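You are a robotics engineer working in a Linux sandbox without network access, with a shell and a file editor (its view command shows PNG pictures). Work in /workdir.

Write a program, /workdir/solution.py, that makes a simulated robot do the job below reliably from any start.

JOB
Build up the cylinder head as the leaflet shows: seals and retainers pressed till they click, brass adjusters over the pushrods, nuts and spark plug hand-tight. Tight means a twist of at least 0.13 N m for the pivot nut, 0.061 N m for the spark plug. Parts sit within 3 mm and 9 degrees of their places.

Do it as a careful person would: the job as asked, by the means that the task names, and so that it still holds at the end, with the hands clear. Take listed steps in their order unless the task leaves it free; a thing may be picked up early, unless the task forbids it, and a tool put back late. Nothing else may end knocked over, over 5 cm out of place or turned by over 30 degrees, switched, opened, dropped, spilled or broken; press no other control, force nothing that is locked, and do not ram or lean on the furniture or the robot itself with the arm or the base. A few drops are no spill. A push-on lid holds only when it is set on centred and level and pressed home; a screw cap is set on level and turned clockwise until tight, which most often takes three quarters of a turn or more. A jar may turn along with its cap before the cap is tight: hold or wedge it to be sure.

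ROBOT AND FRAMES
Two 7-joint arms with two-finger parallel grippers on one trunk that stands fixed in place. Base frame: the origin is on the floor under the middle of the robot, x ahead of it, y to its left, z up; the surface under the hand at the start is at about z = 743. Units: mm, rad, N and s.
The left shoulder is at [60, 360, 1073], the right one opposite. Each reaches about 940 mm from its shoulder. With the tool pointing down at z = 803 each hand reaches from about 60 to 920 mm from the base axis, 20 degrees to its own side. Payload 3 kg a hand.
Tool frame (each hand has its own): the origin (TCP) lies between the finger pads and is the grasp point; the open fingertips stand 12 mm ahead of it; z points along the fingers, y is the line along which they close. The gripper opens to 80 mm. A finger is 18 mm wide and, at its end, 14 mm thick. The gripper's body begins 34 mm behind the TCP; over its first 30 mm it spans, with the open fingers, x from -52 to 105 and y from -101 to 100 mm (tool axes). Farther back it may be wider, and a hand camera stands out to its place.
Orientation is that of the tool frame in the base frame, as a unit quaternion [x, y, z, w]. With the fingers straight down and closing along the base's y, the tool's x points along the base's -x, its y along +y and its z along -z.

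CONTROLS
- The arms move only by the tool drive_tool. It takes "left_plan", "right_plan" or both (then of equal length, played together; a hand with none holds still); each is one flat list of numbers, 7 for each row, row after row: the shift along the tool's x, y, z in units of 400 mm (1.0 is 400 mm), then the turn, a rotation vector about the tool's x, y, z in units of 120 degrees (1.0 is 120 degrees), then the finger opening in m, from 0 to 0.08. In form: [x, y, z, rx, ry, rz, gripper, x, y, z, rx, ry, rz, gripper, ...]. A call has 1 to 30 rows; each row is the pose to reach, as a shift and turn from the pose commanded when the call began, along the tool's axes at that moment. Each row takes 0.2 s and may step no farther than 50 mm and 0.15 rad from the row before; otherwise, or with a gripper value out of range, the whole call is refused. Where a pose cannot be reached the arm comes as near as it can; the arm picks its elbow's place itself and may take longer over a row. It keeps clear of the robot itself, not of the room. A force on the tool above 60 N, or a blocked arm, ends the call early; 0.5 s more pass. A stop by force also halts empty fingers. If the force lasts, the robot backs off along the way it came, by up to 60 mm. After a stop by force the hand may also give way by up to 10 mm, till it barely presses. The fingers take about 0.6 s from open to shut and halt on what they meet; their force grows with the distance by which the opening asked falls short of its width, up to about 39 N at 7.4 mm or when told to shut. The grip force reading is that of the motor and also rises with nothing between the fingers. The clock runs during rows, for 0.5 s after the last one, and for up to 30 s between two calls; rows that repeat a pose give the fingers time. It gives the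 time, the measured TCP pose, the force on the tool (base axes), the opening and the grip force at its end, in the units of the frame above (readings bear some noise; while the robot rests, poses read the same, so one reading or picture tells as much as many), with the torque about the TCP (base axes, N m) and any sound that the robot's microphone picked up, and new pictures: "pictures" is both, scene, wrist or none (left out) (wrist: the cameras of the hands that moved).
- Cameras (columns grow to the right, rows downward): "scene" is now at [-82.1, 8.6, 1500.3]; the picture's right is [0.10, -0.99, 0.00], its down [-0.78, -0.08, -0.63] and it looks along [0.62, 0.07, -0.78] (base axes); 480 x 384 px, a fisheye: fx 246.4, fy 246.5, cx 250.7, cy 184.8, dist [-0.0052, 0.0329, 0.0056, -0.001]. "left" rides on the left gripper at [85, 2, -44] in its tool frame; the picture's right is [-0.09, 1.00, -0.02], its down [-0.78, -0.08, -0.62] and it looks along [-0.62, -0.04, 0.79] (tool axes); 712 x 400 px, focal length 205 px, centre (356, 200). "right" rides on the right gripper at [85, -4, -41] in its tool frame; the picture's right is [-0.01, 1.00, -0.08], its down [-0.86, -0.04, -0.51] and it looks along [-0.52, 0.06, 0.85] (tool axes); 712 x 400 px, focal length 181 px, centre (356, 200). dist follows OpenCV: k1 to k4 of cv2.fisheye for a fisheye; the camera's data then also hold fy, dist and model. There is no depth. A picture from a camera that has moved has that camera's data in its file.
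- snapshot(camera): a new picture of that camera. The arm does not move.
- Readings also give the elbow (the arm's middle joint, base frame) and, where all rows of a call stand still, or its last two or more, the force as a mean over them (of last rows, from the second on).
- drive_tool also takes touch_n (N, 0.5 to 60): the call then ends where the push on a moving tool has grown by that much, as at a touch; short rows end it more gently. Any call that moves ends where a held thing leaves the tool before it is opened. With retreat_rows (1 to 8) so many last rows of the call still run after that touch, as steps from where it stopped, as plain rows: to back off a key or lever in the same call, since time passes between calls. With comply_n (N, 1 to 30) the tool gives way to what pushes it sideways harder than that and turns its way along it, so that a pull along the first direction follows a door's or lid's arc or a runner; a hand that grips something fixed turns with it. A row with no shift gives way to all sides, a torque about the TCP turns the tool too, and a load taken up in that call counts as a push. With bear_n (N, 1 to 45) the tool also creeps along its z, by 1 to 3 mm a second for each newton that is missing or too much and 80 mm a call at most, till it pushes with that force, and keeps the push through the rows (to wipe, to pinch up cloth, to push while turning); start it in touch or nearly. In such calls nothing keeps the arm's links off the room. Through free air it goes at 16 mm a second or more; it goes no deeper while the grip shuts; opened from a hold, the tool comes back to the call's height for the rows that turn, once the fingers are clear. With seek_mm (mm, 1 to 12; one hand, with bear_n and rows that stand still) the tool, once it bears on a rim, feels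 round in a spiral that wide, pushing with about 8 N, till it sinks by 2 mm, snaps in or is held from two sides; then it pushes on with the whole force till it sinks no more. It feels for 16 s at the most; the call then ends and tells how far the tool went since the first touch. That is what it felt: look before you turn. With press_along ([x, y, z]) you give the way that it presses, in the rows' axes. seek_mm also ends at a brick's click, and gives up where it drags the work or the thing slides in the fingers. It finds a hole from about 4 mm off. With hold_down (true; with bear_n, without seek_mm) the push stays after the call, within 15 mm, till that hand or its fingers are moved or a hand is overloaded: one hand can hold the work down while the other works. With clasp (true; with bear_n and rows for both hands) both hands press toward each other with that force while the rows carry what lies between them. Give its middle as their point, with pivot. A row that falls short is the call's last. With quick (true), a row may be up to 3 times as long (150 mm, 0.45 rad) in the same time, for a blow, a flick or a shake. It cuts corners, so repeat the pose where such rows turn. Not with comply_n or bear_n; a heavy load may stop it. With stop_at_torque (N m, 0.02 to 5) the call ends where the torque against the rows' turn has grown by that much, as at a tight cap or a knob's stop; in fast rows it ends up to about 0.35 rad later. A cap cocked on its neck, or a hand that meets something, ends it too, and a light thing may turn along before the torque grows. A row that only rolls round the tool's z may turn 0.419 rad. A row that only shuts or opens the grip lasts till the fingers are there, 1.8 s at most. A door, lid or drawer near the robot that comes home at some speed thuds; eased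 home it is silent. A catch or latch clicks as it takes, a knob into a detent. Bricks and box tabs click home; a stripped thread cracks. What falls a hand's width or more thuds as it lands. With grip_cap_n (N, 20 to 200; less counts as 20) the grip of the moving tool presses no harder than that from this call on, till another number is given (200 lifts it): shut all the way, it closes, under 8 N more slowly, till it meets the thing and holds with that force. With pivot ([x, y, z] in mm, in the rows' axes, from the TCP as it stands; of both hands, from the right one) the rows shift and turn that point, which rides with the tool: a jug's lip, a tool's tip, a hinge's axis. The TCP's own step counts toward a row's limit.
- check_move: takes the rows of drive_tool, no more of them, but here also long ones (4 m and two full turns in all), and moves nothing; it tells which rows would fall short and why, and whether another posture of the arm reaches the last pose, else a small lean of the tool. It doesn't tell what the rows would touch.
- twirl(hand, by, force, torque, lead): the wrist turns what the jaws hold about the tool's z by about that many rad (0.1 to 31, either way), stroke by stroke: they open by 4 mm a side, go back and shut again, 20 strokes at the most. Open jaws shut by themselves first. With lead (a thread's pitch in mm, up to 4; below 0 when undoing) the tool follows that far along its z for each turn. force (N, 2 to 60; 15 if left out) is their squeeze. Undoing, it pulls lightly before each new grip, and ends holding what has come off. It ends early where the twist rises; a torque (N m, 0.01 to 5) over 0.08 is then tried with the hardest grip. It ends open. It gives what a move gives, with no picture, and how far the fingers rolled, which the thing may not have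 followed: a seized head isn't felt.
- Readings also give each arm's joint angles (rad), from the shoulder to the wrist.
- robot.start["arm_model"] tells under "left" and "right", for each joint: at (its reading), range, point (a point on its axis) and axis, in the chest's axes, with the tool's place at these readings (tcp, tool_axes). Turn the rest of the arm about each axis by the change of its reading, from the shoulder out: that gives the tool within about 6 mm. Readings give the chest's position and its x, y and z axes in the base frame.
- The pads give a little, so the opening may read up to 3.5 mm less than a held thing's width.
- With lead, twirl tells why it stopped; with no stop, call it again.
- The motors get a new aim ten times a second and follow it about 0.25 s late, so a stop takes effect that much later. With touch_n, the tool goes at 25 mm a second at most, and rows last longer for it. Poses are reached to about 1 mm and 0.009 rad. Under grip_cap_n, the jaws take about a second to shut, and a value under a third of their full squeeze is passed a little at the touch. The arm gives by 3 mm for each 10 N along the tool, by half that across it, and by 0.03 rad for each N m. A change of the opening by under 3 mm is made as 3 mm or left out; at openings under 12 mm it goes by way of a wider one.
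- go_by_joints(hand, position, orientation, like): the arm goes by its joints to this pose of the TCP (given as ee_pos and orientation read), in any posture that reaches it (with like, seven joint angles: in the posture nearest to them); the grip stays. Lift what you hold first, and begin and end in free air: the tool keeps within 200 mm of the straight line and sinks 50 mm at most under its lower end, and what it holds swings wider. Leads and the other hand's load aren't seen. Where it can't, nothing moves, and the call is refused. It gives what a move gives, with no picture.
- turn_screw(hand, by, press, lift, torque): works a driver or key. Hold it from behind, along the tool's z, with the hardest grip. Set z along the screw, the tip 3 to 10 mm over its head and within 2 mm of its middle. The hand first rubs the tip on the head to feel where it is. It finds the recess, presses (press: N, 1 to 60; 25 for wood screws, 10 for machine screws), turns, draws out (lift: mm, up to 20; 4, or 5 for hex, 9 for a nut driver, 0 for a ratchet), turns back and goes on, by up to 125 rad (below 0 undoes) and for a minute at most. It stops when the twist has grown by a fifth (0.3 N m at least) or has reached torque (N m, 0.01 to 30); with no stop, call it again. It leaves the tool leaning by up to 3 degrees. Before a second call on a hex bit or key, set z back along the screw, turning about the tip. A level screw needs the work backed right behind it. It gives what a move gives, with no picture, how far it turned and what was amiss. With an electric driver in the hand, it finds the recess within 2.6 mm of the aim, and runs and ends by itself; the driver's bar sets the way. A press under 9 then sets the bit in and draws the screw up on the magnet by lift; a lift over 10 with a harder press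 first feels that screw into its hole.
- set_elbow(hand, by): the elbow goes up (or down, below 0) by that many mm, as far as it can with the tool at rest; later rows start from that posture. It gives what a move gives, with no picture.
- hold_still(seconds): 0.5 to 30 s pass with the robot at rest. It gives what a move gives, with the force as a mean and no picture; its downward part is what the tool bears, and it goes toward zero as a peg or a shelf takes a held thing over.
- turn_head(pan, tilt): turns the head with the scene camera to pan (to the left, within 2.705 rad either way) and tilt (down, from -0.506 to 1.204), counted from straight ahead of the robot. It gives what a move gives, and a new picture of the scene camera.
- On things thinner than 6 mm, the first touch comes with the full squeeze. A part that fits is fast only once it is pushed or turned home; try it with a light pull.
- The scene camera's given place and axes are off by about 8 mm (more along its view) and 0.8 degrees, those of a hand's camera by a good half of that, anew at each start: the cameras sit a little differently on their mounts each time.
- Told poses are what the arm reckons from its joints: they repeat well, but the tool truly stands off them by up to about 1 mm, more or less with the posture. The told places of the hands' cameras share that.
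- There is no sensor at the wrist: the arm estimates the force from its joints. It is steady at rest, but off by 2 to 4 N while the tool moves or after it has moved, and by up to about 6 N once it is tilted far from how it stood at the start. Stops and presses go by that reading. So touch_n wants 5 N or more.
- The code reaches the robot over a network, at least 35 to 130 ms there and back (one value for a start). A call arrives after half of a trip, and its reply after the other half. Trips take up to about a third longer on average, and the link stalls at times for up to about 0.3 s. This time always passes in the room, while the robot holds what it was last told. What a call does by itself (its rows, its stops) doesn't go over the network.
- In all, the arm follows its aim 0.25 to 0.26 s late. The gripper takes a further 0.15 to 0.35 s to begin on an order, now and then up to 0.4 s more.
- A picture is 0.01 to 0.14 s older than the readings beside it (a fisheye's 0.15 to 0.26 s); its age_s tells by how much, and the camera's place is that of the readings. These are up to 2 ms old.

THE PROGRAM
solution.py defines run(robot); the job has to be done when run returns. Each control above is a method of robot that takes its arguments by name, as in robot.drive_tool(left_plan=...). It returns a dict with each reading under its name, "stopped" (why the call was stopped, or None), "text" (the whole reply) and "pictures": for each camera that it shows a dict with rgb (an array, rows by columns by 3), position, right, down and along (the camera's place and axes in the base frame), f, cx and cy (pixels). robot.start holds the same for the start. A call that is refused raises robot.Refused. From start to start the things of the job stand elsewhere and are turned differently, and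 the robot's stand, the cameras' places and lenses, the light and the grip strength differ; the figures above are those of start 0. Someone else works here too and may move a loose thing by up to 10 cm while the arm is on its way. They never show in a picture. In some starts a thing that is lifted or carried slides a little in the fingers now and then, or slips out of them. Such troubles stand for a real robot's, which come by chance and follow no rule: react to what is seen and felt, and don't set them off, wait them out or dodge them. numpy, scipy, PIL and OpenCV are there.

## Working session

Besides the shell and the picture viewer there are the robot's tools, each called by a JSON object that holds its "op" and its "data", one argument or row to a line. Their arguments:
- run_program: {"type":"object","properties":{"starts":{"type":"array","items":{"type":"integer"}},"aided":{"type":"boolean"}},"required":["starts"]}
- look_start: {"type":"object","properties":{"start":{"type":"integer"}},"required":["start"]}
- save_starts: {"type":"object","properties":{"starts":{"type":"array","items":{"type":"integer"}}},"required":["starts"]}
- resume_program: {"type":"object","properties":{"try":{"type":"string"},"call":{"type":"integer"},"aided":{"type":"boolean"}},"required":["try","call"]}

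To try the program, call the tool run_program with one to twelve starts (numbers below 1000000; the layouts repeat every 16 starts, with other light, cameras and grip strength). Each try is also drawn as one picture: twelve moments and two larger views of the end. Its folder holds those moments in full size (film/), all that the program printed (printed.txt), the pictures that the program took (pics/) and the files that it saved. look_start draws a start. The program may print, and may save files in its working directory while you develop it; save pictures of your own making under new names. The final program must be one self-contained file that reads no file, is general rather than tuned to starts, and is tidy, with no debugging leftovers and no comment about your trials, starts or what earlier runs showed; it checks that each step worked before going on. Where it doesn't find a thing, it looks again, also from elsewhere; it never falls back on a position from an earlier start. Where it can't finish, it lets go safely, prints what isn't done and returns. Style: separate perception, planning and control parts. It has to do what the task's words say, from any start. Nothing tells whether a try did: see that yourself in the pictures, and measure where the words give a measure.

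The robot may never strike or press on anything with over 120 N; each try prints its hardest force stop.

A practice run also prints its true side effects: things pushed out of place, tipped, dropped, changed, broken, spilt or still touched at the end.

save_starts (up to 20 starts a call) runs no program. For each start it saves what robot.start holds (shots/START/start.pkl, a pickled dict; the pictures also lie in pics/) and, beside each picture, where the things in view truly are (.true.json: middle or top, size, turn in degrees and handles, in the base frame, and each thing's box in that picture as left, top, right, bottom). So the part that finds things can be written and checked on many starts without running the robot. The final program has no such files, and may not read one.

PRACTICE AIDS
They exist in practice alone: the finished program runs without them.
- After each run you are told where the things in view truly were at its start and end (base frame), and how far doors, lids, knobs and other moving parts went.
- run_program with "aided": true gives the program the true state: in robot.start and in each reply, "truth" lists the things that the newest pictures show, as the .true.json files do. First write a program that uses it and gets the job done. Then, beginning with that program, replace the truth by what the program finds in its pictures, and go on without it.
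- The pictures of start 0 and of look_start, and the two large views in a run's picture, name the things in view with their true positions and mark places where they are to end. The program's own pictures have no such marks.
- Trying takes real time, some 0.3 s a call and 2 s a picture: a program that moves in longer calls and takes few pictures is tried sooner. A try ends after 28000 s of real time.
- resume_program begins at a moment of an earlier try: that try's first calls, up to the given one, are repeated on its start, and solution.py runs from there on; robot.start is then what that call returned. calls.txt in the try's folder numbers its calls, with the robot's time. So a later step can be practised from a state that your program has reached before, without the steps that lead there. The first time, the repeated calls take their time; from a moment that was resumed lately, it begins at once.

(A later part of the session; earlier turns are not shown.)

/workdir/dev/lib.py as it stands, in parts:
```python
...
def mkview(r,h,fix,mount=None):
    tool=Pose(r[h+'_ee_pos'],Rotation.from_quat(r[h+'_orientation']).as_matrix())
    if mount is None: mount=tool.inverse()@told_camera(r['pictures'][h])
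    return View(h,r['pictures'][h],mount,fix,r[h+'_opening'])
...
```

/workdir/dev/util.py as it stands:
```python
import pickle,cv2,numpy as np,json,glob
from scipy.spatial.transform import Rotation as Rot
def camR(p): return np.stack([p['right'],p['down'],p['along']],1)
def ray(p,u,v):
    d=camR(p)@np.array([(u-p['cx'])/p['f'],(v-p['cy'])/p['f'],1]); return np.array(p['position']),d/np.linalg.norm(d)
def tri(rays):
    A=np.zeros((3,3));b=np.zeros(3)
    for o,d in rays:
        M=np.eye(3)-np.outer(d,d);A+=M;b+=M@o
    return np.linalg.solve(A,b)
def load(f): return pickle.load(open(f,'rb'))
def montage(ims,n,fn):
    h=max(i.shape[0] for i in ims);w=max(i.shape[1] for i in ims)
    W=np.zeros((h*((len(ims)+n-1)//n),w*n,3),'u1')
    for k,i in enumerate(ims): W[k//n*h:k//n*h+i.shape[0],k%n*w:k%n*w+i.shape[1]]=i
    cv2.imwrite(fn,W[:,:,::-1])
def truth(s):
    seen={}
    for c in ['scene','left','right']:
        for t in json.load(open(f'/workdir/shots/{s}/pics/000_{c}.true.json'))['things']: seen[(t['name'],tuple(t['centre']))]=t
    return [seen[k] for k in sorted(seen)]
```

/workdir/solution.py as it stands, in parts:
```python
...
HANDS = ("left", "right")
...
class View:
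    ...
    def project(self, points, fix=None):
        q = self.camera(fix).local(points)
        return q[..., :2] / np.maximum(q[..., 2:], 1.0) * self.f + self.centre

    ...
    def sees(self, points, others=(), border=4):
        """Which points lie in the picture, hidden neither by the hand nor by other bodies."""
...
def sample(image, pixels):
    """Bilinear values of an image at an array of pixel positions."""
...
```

View /workdir/v/a.png

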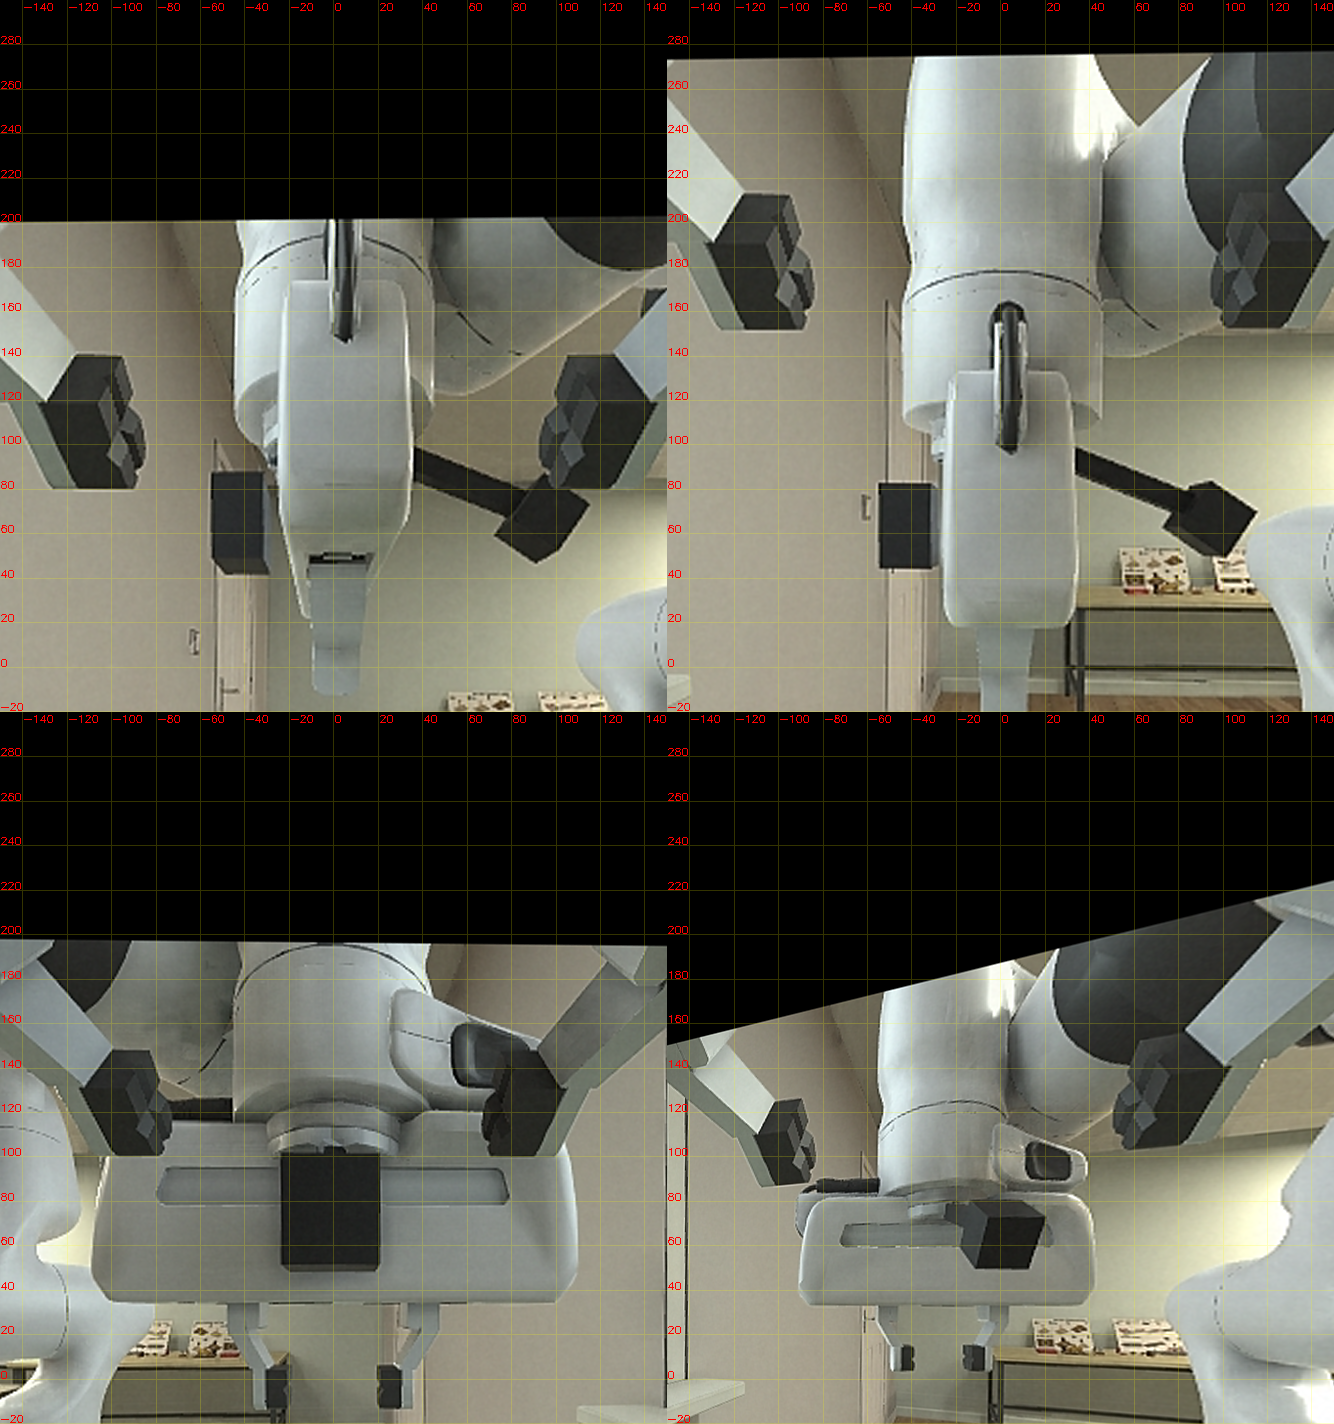

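```bash
cd /workdir/dev
cat > t1.py <<'E'
from lib import *
ims=[]
for s in (0,1,2,5,7,9,12,13):
  d=load(f'../shots/{s}/start.pkl')
  for h in HANDS:
    v=mkview(d,h,np.zeros(6))
    c=(np.array(d['left_ee_pos'])+d['right_ee_pos'])/2
    yy,xx=np.meshgrid(np.arange(c[1]+480,c[1]-480,-2.5),np.arange(950,250,-2.5))
    P=np.dstack([xx,yy,0*xx+750]); im=sample(v.rgb,v.project(P)); ok=v.sees(P.reshape(-1,3)).reshape(xx.shape); im[~ok]=0
    L=np.log(cv2.GaussianBlur(im.astype('f4'),(0,0),1)+4); g=L[...,1]-L[...,0]
    if h=='right' or s in(1,2): pass
    ims+=[im,cv2.applyColorMap(np.clip(g*250+128,0,255).astype('u1'),cv2.COLORMAP_JET)[...,::-1]] if (h=='right')!=(s in(1,2,9)) else []
montage(ims,4,'../v/a.png')
E
python3 t1.py
```

```text
(no output)
```

View /workdir/v/a.png

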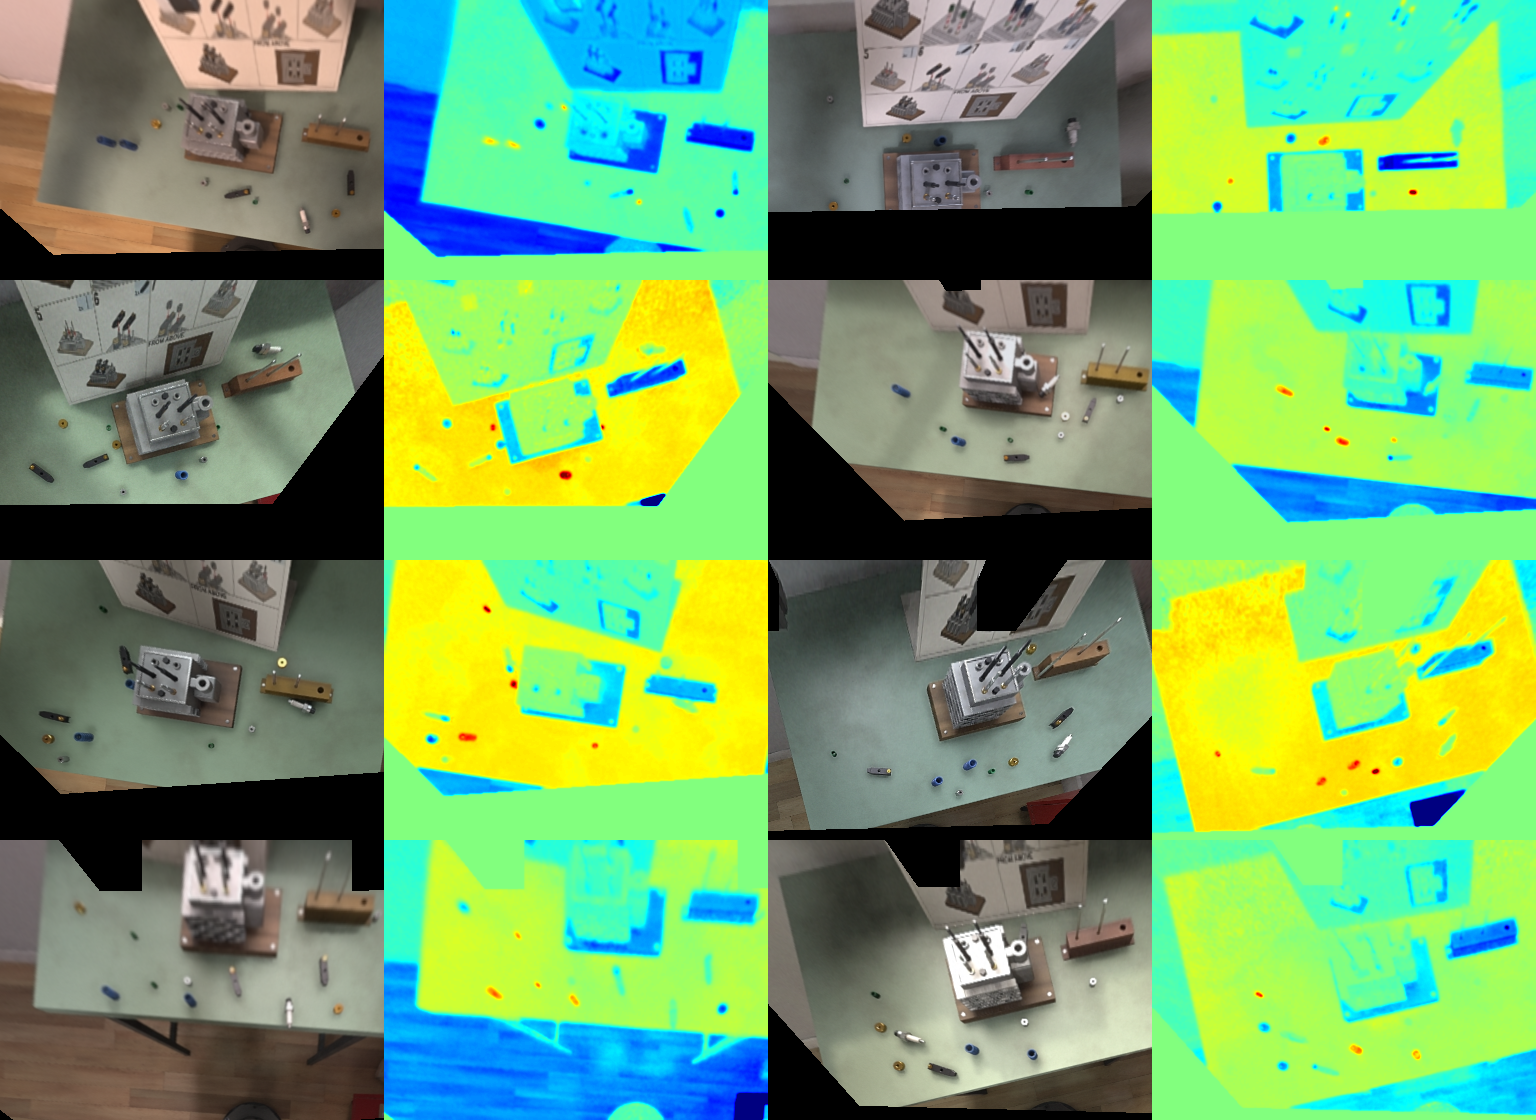

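```bash
cd /workdir && ls -la . src dev && cat src/a_geometry.py
```

```text
.:
total 64
drwxr-xr-x  9 agent agent  4096 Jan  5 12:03 .
drwxr-xr-x 22 root  root   4096 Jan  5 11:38 ..
drwxr-xr-x  2 agent agent  4096 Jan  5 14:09 dev
drwxr-xr-x  2 agent agent  4096 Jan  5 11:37 pics
drwxr-xr-x  9 agent agent  4096 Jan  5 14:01 runs
drwxr-xr-x 18 agent agent  4096 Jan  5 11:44 shots
-rw-r--r--  1 agent agent   577 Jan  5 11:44 showtruth.py
-rw-r--r--  1 agent agent 24473 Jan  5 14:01 solution.py
drwxr-xr-x  2 agent agent  4096 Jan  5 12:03 src
drwxr-xr-x  3 agent agent  4096 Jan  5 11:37 start0
drwxr-xr-x  2 agent agent  4096 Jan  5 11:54 v

dev:
total 92
drwxr-xr-x 2 agent agent 4096 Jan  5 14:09 .
drwxr-xr-x 9 agent agent 4096 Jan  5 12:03 ..
-rw-r--r-- 1 agent agent 2358 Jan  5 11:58 ba.py
-rw-r--r-- 1 agent agent 2394 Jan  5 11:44 base.py
-rw-r--r-- 1 agent agent 3149 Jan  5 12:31 dims.py
-rw-r--r-- 1 agent agent  677 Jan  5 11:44 e1.py
-rw-r--r-- 1 agent agent 1928 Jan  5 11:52 e2.py
-rw-r--r-- 1 agent agent 1070 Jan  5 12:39 e3.py
-rw-r--r-- 1 agent agent 1210 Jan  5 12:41 e4.py
-rw-r--r-- 1 agent agent  450 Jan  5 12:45 e5.py
-rw-r--r-- 1 agent agent 2211 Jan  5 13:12 e6.py
-rw-r--r-- 1 agent agent 1707 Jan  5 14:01 e7.py
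-rw-r--r-- 1 agent agent  538 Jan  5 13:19 last.py
-rw-r--r-- 1 agent agent 1487 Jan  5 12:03 lib.py
-rwxr-xr-x 1 agent agent  112 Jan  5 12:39 mk.sh
-rw-r--r-- 1 agent agent  678 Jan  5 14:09 t1.py
-rw-r--r-- 1 agent agent  981 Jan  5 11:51 util.py
-rw-r--r-- 1 agent agent 1524 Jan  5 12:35 v1.py
-rw-r--r-- 1 agent agent  176 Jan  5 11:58 x1.npy
-rw-r--r-- 1 agent agent  176 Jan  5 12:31 x1b.npy
-rw-r--r-- 1 agent agent 5008 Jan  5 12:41 xrig.py

src:
total 28
drwxr-xr-x 2 agent agent 4096 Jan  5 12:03 .
drwxr-xr-x 9 agent agent 4096 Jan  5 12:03 ..
-rw-r--r-- 1 agent agent 7632 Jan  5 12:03 a_geometry.py
-rw-r--r-- 1 agent agent 3627 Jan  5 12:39 b_models.py
-rw-r--r-- 1 agent agent 6499 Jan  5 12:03 c_fit.py
import itertools
from dataclasses import dataclass, field

import cv2
import numpy as np
from scipy import ndimage
from scipy.spatial.transform import Rotation

# ======================================================================================
# Geometry
# ======================================================================================

X, Y, Z = np.eye(3)
DOWN = np.diag([-1.0, 1.0, -1.0])
HANDS = ("left", "right")
rad = np.radians
norm = np.linalg.norm


def turn(vector):
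    return cv2.Rodrigues(np.asarray(vector, float))[0]


def turn_vector(matrix):
    return Rotation.from_matrix(matrix).as_rotvec()


def unit(v):
    return v / (norm(v, axis=-1, keepdims=True) + 1e-12)


def wrap(angle, period=2 * np.pi):
    return (angle + period / 2) % period - period / 2


def heading(v):
    return np.arctan2(v[1], v[0])


class Pose:
    """A rigid placement: position p and axes R (as columns)."""

    def __init__(self, p=(0, 0, 0), R=None):
        self.p = np.array(p, float)
        self.R = np.eye(3) if R is None else R

    def __matmul__(self, other):
        return Pose(self.p + self.R @ other.p, self.R @ other.R)

    def inverse(self):
        return Pose(-self.R.T @ self.p, self.R.T)

    def apply(self, points):
        return np.asarray(points) @ self.R.T + self.p

    def local(self, points):
        return (np.asarray(points) - self.p) @ self.R

    def shifted(self, by):
        return Pose(self.p + by, self.R)

    def turned(self, vector):
        return Pose(self.p, turn(vector) @ self.R)

    def at_height(self, z):
        return Pose([self.p[0], self.p[1], z], self.R)

    def toward(self, other, share):
        spin = turn_vector(other.R @ self.R.T)
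        return Pose(self.p + share * (other.p - self.p), turn(share * spin) @ self.R)


class Solid:
    """An upright convex piece of a model between the heights z0 and z1.

    edges names what shows in pictures: t(op rim), b(ottom rim), s(ides).
    """

    SKIN = 0.25

    def __init__(self, z0, z1, edges, paint):
        self.z0, self.z1, self.edges, self.paint = z0, z1, edges, paint

    def entry(self, origin, rays, skin=0.0):
        """Ray parameter at which each ray enters the solid shrunk by skin; inf if never."""
        dz = np.where(abs(rays[:, 2]) < 1e-9, 1e-9, rays[:, 2])
        a, b = (self.z0 + skin - origin[2]) / dz, (self.z1 - skin - origin[2]) / dz
        near, far = self.span(origin[:2], rays[:, :2], skin)
        near = np.maximum(near, np.minimum(a, b))
        far = np.minimum(far, np.maximum(a, b))
        return np.where((near < far) & (far > 0), near, np.inf)

    def distance(self, points):
        side = self.side_distance(points[:, :2])
        cap = np.maximum(self.z0 - points[:, 2], points[:, 2] - self.z1)
        outside = np.hypot(np.maximum(side, 0), np.maximum(cap, 0))
        return outside + np.minimum(np.maximum(side, cap), 0)

    def uprights(self, corners, step):
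        count = max(1, int((self.z1 - self.z0) / step))
        z = self.z0 + (self.z1 - self.z0) * (np.arange(count) + 0.5) / count
        points = np.array([[x, y, h] for x, y in corners for h in z])
        return points, np.tile(Z, (len(points), 1))


class Round(Solid):
    """A cylinder; rings are radii of further circles on its top, such as a bore."""

    def __init__(self, r, z0, z1, at=(0, 0), rings=(), edges="tbs", paint="metal"):
        super().__init__(z0, z1, edges, paint)
        self.r, self.at, self.rings = r, np.array(at, float), rings

    def span(self, origin, rays, skin):
        o = origin - self.at
        a = (rays * rays).sum(1) + 1e-12
        b = rays @ o
        root = np.sqrt(np.maximum(b * b - a * (o @ o - (self.r - skin) ** 2), 0))
        return (-b - root) / a, (-b + root) / a

    def side_distance(self, xy):
        return norm(xy - self.at, axis=1) - self.r

    def lines(self, eye, step):
        circles = [(r, self.z1) for r in self.rings]
        circles += [(self.r, z) for e, z in (("t", self.z1), ("b", self.z0)) if e in self.edges]
        for r, z in circles:
            count = 4 * max(3, int(1.6 * r / step))
            a = np.arange(count) * 2 * np.pi / count
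            cos, sin = np.cos(a), np.sin(a)
            yield np.c_[self.at + r * np.c_[cos, sin], 0 * a + z], np.c_[-sin, cos, 0 * a]
        away = eye[:2] - self.at
        if "s" in self.edges and norm(away) > 2 * self.r:
            a = heading(away) + np.array([-1, 1]) * np.arccos(self.r / norm(away))
            yield self.uprights(self.at + self.r * np.c_[np.cos(a), np.sin(a)], step)


class Prism(Solid):
    """A prism over a convex outline that runs counter-clockwise."""

    def __init__(self, corners, z0, z1, edges="tbs", paint="metal"):
        super().__init__(z0, z1, edges, paint)
        self.corners = np.array(corners, float)
        self.sides = np.roll(self.corners, -1, 0) - self.corners
        self.normals = unit(self.sides[:, ::-1] * [1, -1])
        self.offsets = (self.normals * self.corners).sum(1)

    def span(self, origin, rays, skin):
        rate = rays @ self.normals.T
        rate = np.where(abs(rate) < 1e-9, 1e-9, rate)
        t = (self.offsets - skin - self.normals @ origin) / rate
        return np.where(rate < 0, t, -np.inf).max(1), np.where(rate > 0, t, np.inf).min(1)

    def side_distance(self, xy):
        return (xy @ self.normals.T - self.offsets).max(1)

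    def lines(self, eye, step):
        for e, z in (("t", self.z1), ("b", self.z0)):
            for corner, side in zip(self.corners, self.sides) if e in self.edges else ():
                count = min(24, max(1, int(norm(side) / step)))
                xy = corner + np.outer((np.arange(count) + 0.75) / (count + 0.5), side)
                yield np.c_[xy, np.full(count, z)], np.tile([*unit(side), 0], (count, 1))
        facing = self.normals @ eye[:2] > self.offsets
        if "s" in self.edges and facing.any():
            yield self.uprights(self.corners[facing != np.roll(facing, 1)], step)


def box(x0, x1, y0, y1, z0, z1, **look):
    (x0, x1), (y0, y1) = sorted((x0, x1)), sorted((y0, y1))
    return Prism([(x0, y0), (x1, y0), (x1, y1), (x0, y1)], z0, z1, **look)


def hexagon(flats, z0, z1, at=(0, 0), **look):
    """A hexagonal prism with corners on the x axis and flats facing along y."""
    a = np.arange(6) * np.pi / 3
    return Prism(np.c_[np.cos(a), np.sin(a)] * flats / np.sqrt(3) + at, z0, z1, **look)


@dataclass
class Body:
    """Solids, scaled and placed."""

    solids: list
    pose: Pose
    scale: float = 1.0

    def place(self, points):
        return self.pose.apply(np.asarray(points) * self.scale)

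    def local(self, points):
        return self.pose.local(points) / self.scale

    def entries(self, eye, points, skin=0.0):
        """Per solid, the share of the way from eye to each point at which it is met."""
        origin = self.local(eye)
        rays = self.local(points) - origin
        return np.array([s.entry(origin, rays, skin) for s in self.solids])

    def hides(self, eye, points, skin=Solid.SKIN):
        return (self.entries(eye, points, skin) < 1).any(0)

    def distance(self, points):
        local = self.local(points)
        return np.min([s.distance(local) for s in self.solids], 0) * self.scale

    def outline(self, eye, step):
        """Model points and tangents on the edges that the body shows to an eye."""
        lines = [line for s in self.solids for line in s.lines(self.local(eye), step)]
        points, tangents = (np.concatenate(part) for part in zip(*lines))
        shown = ~self.hides(eye, self.place(points))
        return points[shown], tangents[shown]
```

```bash
cd /workdir && cat src/b_models.py src/c_fit.py
```

```text
# ======================================================================================
# Models: nominal shapes in mm. The kit's size at hand is measured as one scale factor.
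# ======================================================================================

# Head frame: origin on the deck between the studs, x toward the pushrods, z up.
DECK_HEIGHT = 82.6
BOARD_TOP = -64.2
SIDES = (22.0, -22.0)
VALVE_X, PUSHROD_X, PLUG_Y = -26.0, 26.0, -76.0
VALVE_TOP, STUD_TOP, GUIDE_TOP, BOSS_TOP = 39.3, 58.5, 5.5, -0.7

FINGER_TIP = 12.0


def head_solids():
    solids = [
        box(-74.8, 74.8, -130.4, 98.2, -DECK_HEIGHT + 0.5, BOARD_TOP, paint="wood"),
        box(-47, 47, -51, 51, BOARD_TOP, 0, edges=""),
        box(-62.2, 62.2, -50.6, 67.9, BOARD_TOP + 8, -13.4, edges="t"),
        box(-22.5, 22.5, -94, -50, BOARD_TOP, -20.9, edges=""),
        Round(14.8, -20.9, BOSS_TOP, (0, PLUG_Y), rings=(7.4,), edges="ts"),
    ]
    for y in SIDES:
        valve, stud, guide = (VALVE_X, y), (0, y), (PUSHROD_X, y)
        solids += [
            Round(6.25, 0, 2.8, valve, paint="brass"),
            Round(4.15, 2.8, 26, valve, edges="s"),
            Round(2.7, 26, VALVE_TOP - 0.3, valve, edges="ts"),
            hexagon(10.7, 0, 2.8, stud, edges="b", paint="black"),
            Round(4.73, 2.8, 40, stud, edges="ts", paint="black"),
            Round(2.88, 40, STUD_TOP - 0.5, stud, edges="ts", paint="black"),
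            Round(7.45, 0, GUIDE_TOP, guide),
            hexagon(12, 0, 5.3, (1.5 * y, 0), paint="black"),
        ]
    screws = itertools.product((-63.1, 63.1), (-119.2, 87))
    return solids + [Round(3.85, BOARD_TOP, BOARD_TOP + 0.8, at, edges="t") for at in screws]


HEAD = head_solids()

# Rack frame: origin on the table under the block's middle, y along the block.
RACK = [
    box(-18, 18, -75, 75, 2, 32, edges="ts", paint="wood"),
    box(-18, 18, -88, 88, 0, 2, edges="t", paint="wood"),
    Round(7.6, 31.5, 32, (0, -52), edges="t", paint="black"),
]

# Part frames: origin in the middle of the underside as fitted, z up; a rocker's adjuster at +x.
SHAPES = {
    "seal": [Round(6.4, 0, 11, rings=(4.5,), paint="green")],
    "spring": [Round(10.4, 0, 27, rings=(7.4,), paint="blue")],
    "retainer": [Round(11, 3, 8.4, rings=(3.2,), paint="brass")],
    "pushrod": [Round(3, 0, 89.5, edges="ts")],
    "rocker": [
        box(-22, 33, -8, 8, 0, 11, paint="black"),
        Prism([(-33, -4.3), (-22, -8), (-22, 8), (-33, 4.3)], 3, 11, paint="black"),
        Round(4, 10.5, 11, edges="t", paint="black"),
        hexagon(9, 11, 15, (26, 0), paint="brass"),
        Round(2, 15, 18, (26, 0), edges="", paint="brass"),
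    ],
    "nut": [hexagon(14, 0, 13), Round(3.4, 12.5, 13, edges="t", paint="black")],
    "plug": [
        Round(7, 0, 12, edges="bs", paint="black"),
        Round(10.3, 12, 20, edges="bs"),
        hexagon(20.6, 20, 30),
        Round(6.5, 30, 61, edges="ts"),
        Round(2.9, 61, 70, edges="ts"),
    ],
}


def finger_pads(opening):
    """The dark pads and their white backs, in the tool frame."""
    h = opening / 2
    return [box(-8.75, 8.75, k * (h + a), k * (h + b), -6, 9.5)
            for k in (-1, 1) for a, b in ((0, 9.2), (9.2, 14.3))]


def hand_screen(opening):
    """What of the hand its own camera has in front of it."""
    h = opening / 2
    solids = [box(-24, 24, -101, 101, -100, -34)]
    for k in (-1, 1):
        solids += [box(-8.75, 8.75, k * h, k * (h + 14.3), -6.5, 10),
                   box(-10, 10, k * (h + 8), k * (h + 21), -15, -6),
                   box(-11, 11, k * (h + 11), k * (h + 27), -35, -15)]
    return solids


# ======================================================================================
# Perception: cameras and edge fitting
# ======================================================================================


class View:
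    """A hand camera's picture. fix is the shared, estimated error of the camera's mount."""

    def __init__(self, hand, picture, mount, fix, opening):
        self.hand, self.fix, self.opening = hand, fix, opening
        self.told = told_camera(picture)
        self.tool = self.told @ mount.inverse()
        self.f = picture["f"]
        self.centre = np.array([picture["cx"], picture["cy"]]) - 0.5
        self.rgb = np.ascontiguousarray(picture["rgb"])
        self.size = np.array(self.rgb.shape[1::-1])
        self.tone = cv2.GaussianBlur(np.sqrt(self.rgb.astype(np.float32) + 10), (0, 0), 0.6)

    def camera(self, fix=None):
        fix = self.fix if fix is None else fix
        return self.told @ Pose(fix[:3], turn(fix[3:]))

    def project(self, points, fix=None):
        q = self.camera(fix).local(points)
        return q[..., :2] / np.maximum(q[..., 2:], 1.0) * self.f + self.centre

    def rays(self, pixels):
        flat = (np.asarray(pixels, float) - self.centre) / self.f
        return np.concatenate([flat, np.ones_like(flat[..., :1])], -1) @ self.camera().R.T

    def on_level(self, pixels, z):
        eye, rays = self.camera().p, self.rays(pixels)
        return eye + rays * (z - eye[2]) / np.minimum(rays[..., 2:], -1e-3)

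    def sees(self, points, others=(), border=4):
        """Which points lie in the picture, hidden neither by the hand nor by other bodies."""
        pixels, eye = self.project(points), self.camera().p
        seen = ((pixels > border) & (pixels < self.size - 1 - border)).all(1)
        for body in [Body(hand_screen(self.opening), self.tool), *others]:
            seen &= ~body.hides(eye, points, -0.7)
        return seen


def told_camera(picture):
    axes = np.stack([picture["right"], picture["down"], picture["along"]], 1)
    return Pose(picture["position"], Rotation.from_matrix(axes).as_matrix())


def sample(image, pixels):
    """Bilinear values of an image at an array of pixel positions."""
    flat = pixels.reshape(-1, 2).astype(np.float32)
    padded = np.resize(flat, (len(flat) // 512 + 1, 512, 2))
    values = cv2.remap(image, padded, None, cv2.INTER_LINEAR, borderMode=cv2.BORDER_REPLICATE)
    values = values.reshape(-1, *image.shape[2:])[:len(flat)]
    return values.reshape(*pixels.shape[:-1], *image.shape[2:])


class Trace:
    """The edges of one body in one view, with the picture's contrast across each."""

    PITCH = 0.25
    CLEAR_EDGE = 0.45

    def __init__(self, view, body, reach, others=()):
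        self.view = view
        eye = view.camera().p
        step = 2.0 * norm(eye - body.pose.p) / view.f
        points, tangents = body.outline(eye, max(step, 0.9))
        world = body.place(points)
        seen = view.sees(world, others) if others is not None else np.ones(len(world), bool)
        self.points, self.shown = points[seen], seen.mean()
        self.pixels = view.project(world[seen])
        along = unit(view.project(body.place(self.points + 0.1 * tangents[seen])) - self.pixels)
        self.normals = along[:, ::-1] * [1, -1]
        self.offsets = np.arange(-reach - 1.5, reach + 1.51, self.PITCH)
        self.contrast = self.peaks = np.zeros((0, len(self.offsets)))
        if seen.any():
            self.measure(along)

    def measure(self, along):
        across = self.pixels[:, None] + self.offsets[:, None] * self.normals[:, None]
        profile = sum(sample(self.view.tone, across + k * along[:, None]) for k in (-0.7, 0, 0.7))
        slope = ndimage.gaussian_filter1d(profile / 3, 0.5 / self.PITCH, 1, order=1, mode="nearest")
        slope = norm(slope, axis=2) / self.PITCH
        before, after = np.roll(slope, 1, 1), np.roll(slope, -1, 1)
        crest = (slope > before) & (slope >= after)
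        crest[:, :4] = crest[:, -4:] = False
        bend = np.minimum(before + after - 2 * slope, -1e-6)
        self.peaks = self.offsets + self.PITCH * np.clip((before - after) / (2 * bend), -1, 1)
        self.contrast = slope * crest

    def shift(self, body, fix=None):
        moved = self.view.project(body.place(self.points), fix) - self.pixels
        return (moved * self.normals).sum(1)

    def match(self, shift, spread):
        """Miss and weight of the likeliest picture edge for each model point."""
        near = np.exp(-0.5 * ((self.peaks - shift[:, None]) / spread) ** 2)
        best = np.arange(len(shift)), (self.contrast * near).argmax(1)
        power = self.contrast[best] ** 2
        return self.peaks[best] - shift, near[best] * power / (power + self.CLEAR_EDGE ** 2)


@dataclass
class Fit:
    values: np.ndarray
    sigma: np.ndarray
    support: list
    shown: list


def fit_edges(arrange, prior, reaches=(4, 2), start=None):
    """Find the values with which model edges fall on picture edges.

    arrange(values) lists (view, body, camera fix or None, screening bodies); prior gives
    each value's expected size; reaches are the search widths, in pixels, of the rounds.
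    """
    prior = np.asarray(prior, float)
    values = np.zeros(len(prior)) if start is None else np.array(start, float)
    for reach in reaches:
        traces = [Trace(view, body, reach, others) for view, body, _, others in arrange(values)]

        def shifts(v):
            return np.concatenate([t.shift(b, fix) for t, (_, b, fix, _) in zip(traces, arrange(v))])

        base = shifts(values)
        slopes = np.stack([shifts(values + 1e-3 * d) - base for d in np.diag(prior)], 1) * 1e3
        cuts = np.cumsum([len(t.points) for t in traces])[:-1]
        step = np.zeros(len(prior))
        for spread in np.geomspace(0.7 * reach, max(0.6, 0.2 * reach), 8):
            parts = np.split(base + slopes @ step, cuts)
            matches = [t.match(part, spread) for t, part in zip(traces, parts)]
            miss, weight = (np.concatenate(m) for m in zip(*matches))
            weighted = slopes.T * weight / spread ** 2
            stiffness = weighted @ slopes + np.eye(len(prior))
            step += np.linalg.solve(stiffness, weighted @ miss - values / prior - step)
        values = values + step * prior
    sigma = np.sqrt(np.diag(np.linalg.inv(stiffness))) * prior
    support = [w.mean() if len(w) else 0.0 for _, w in matches]
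    return Fit(values, sigma, support, [t.shown for t in traces])
```

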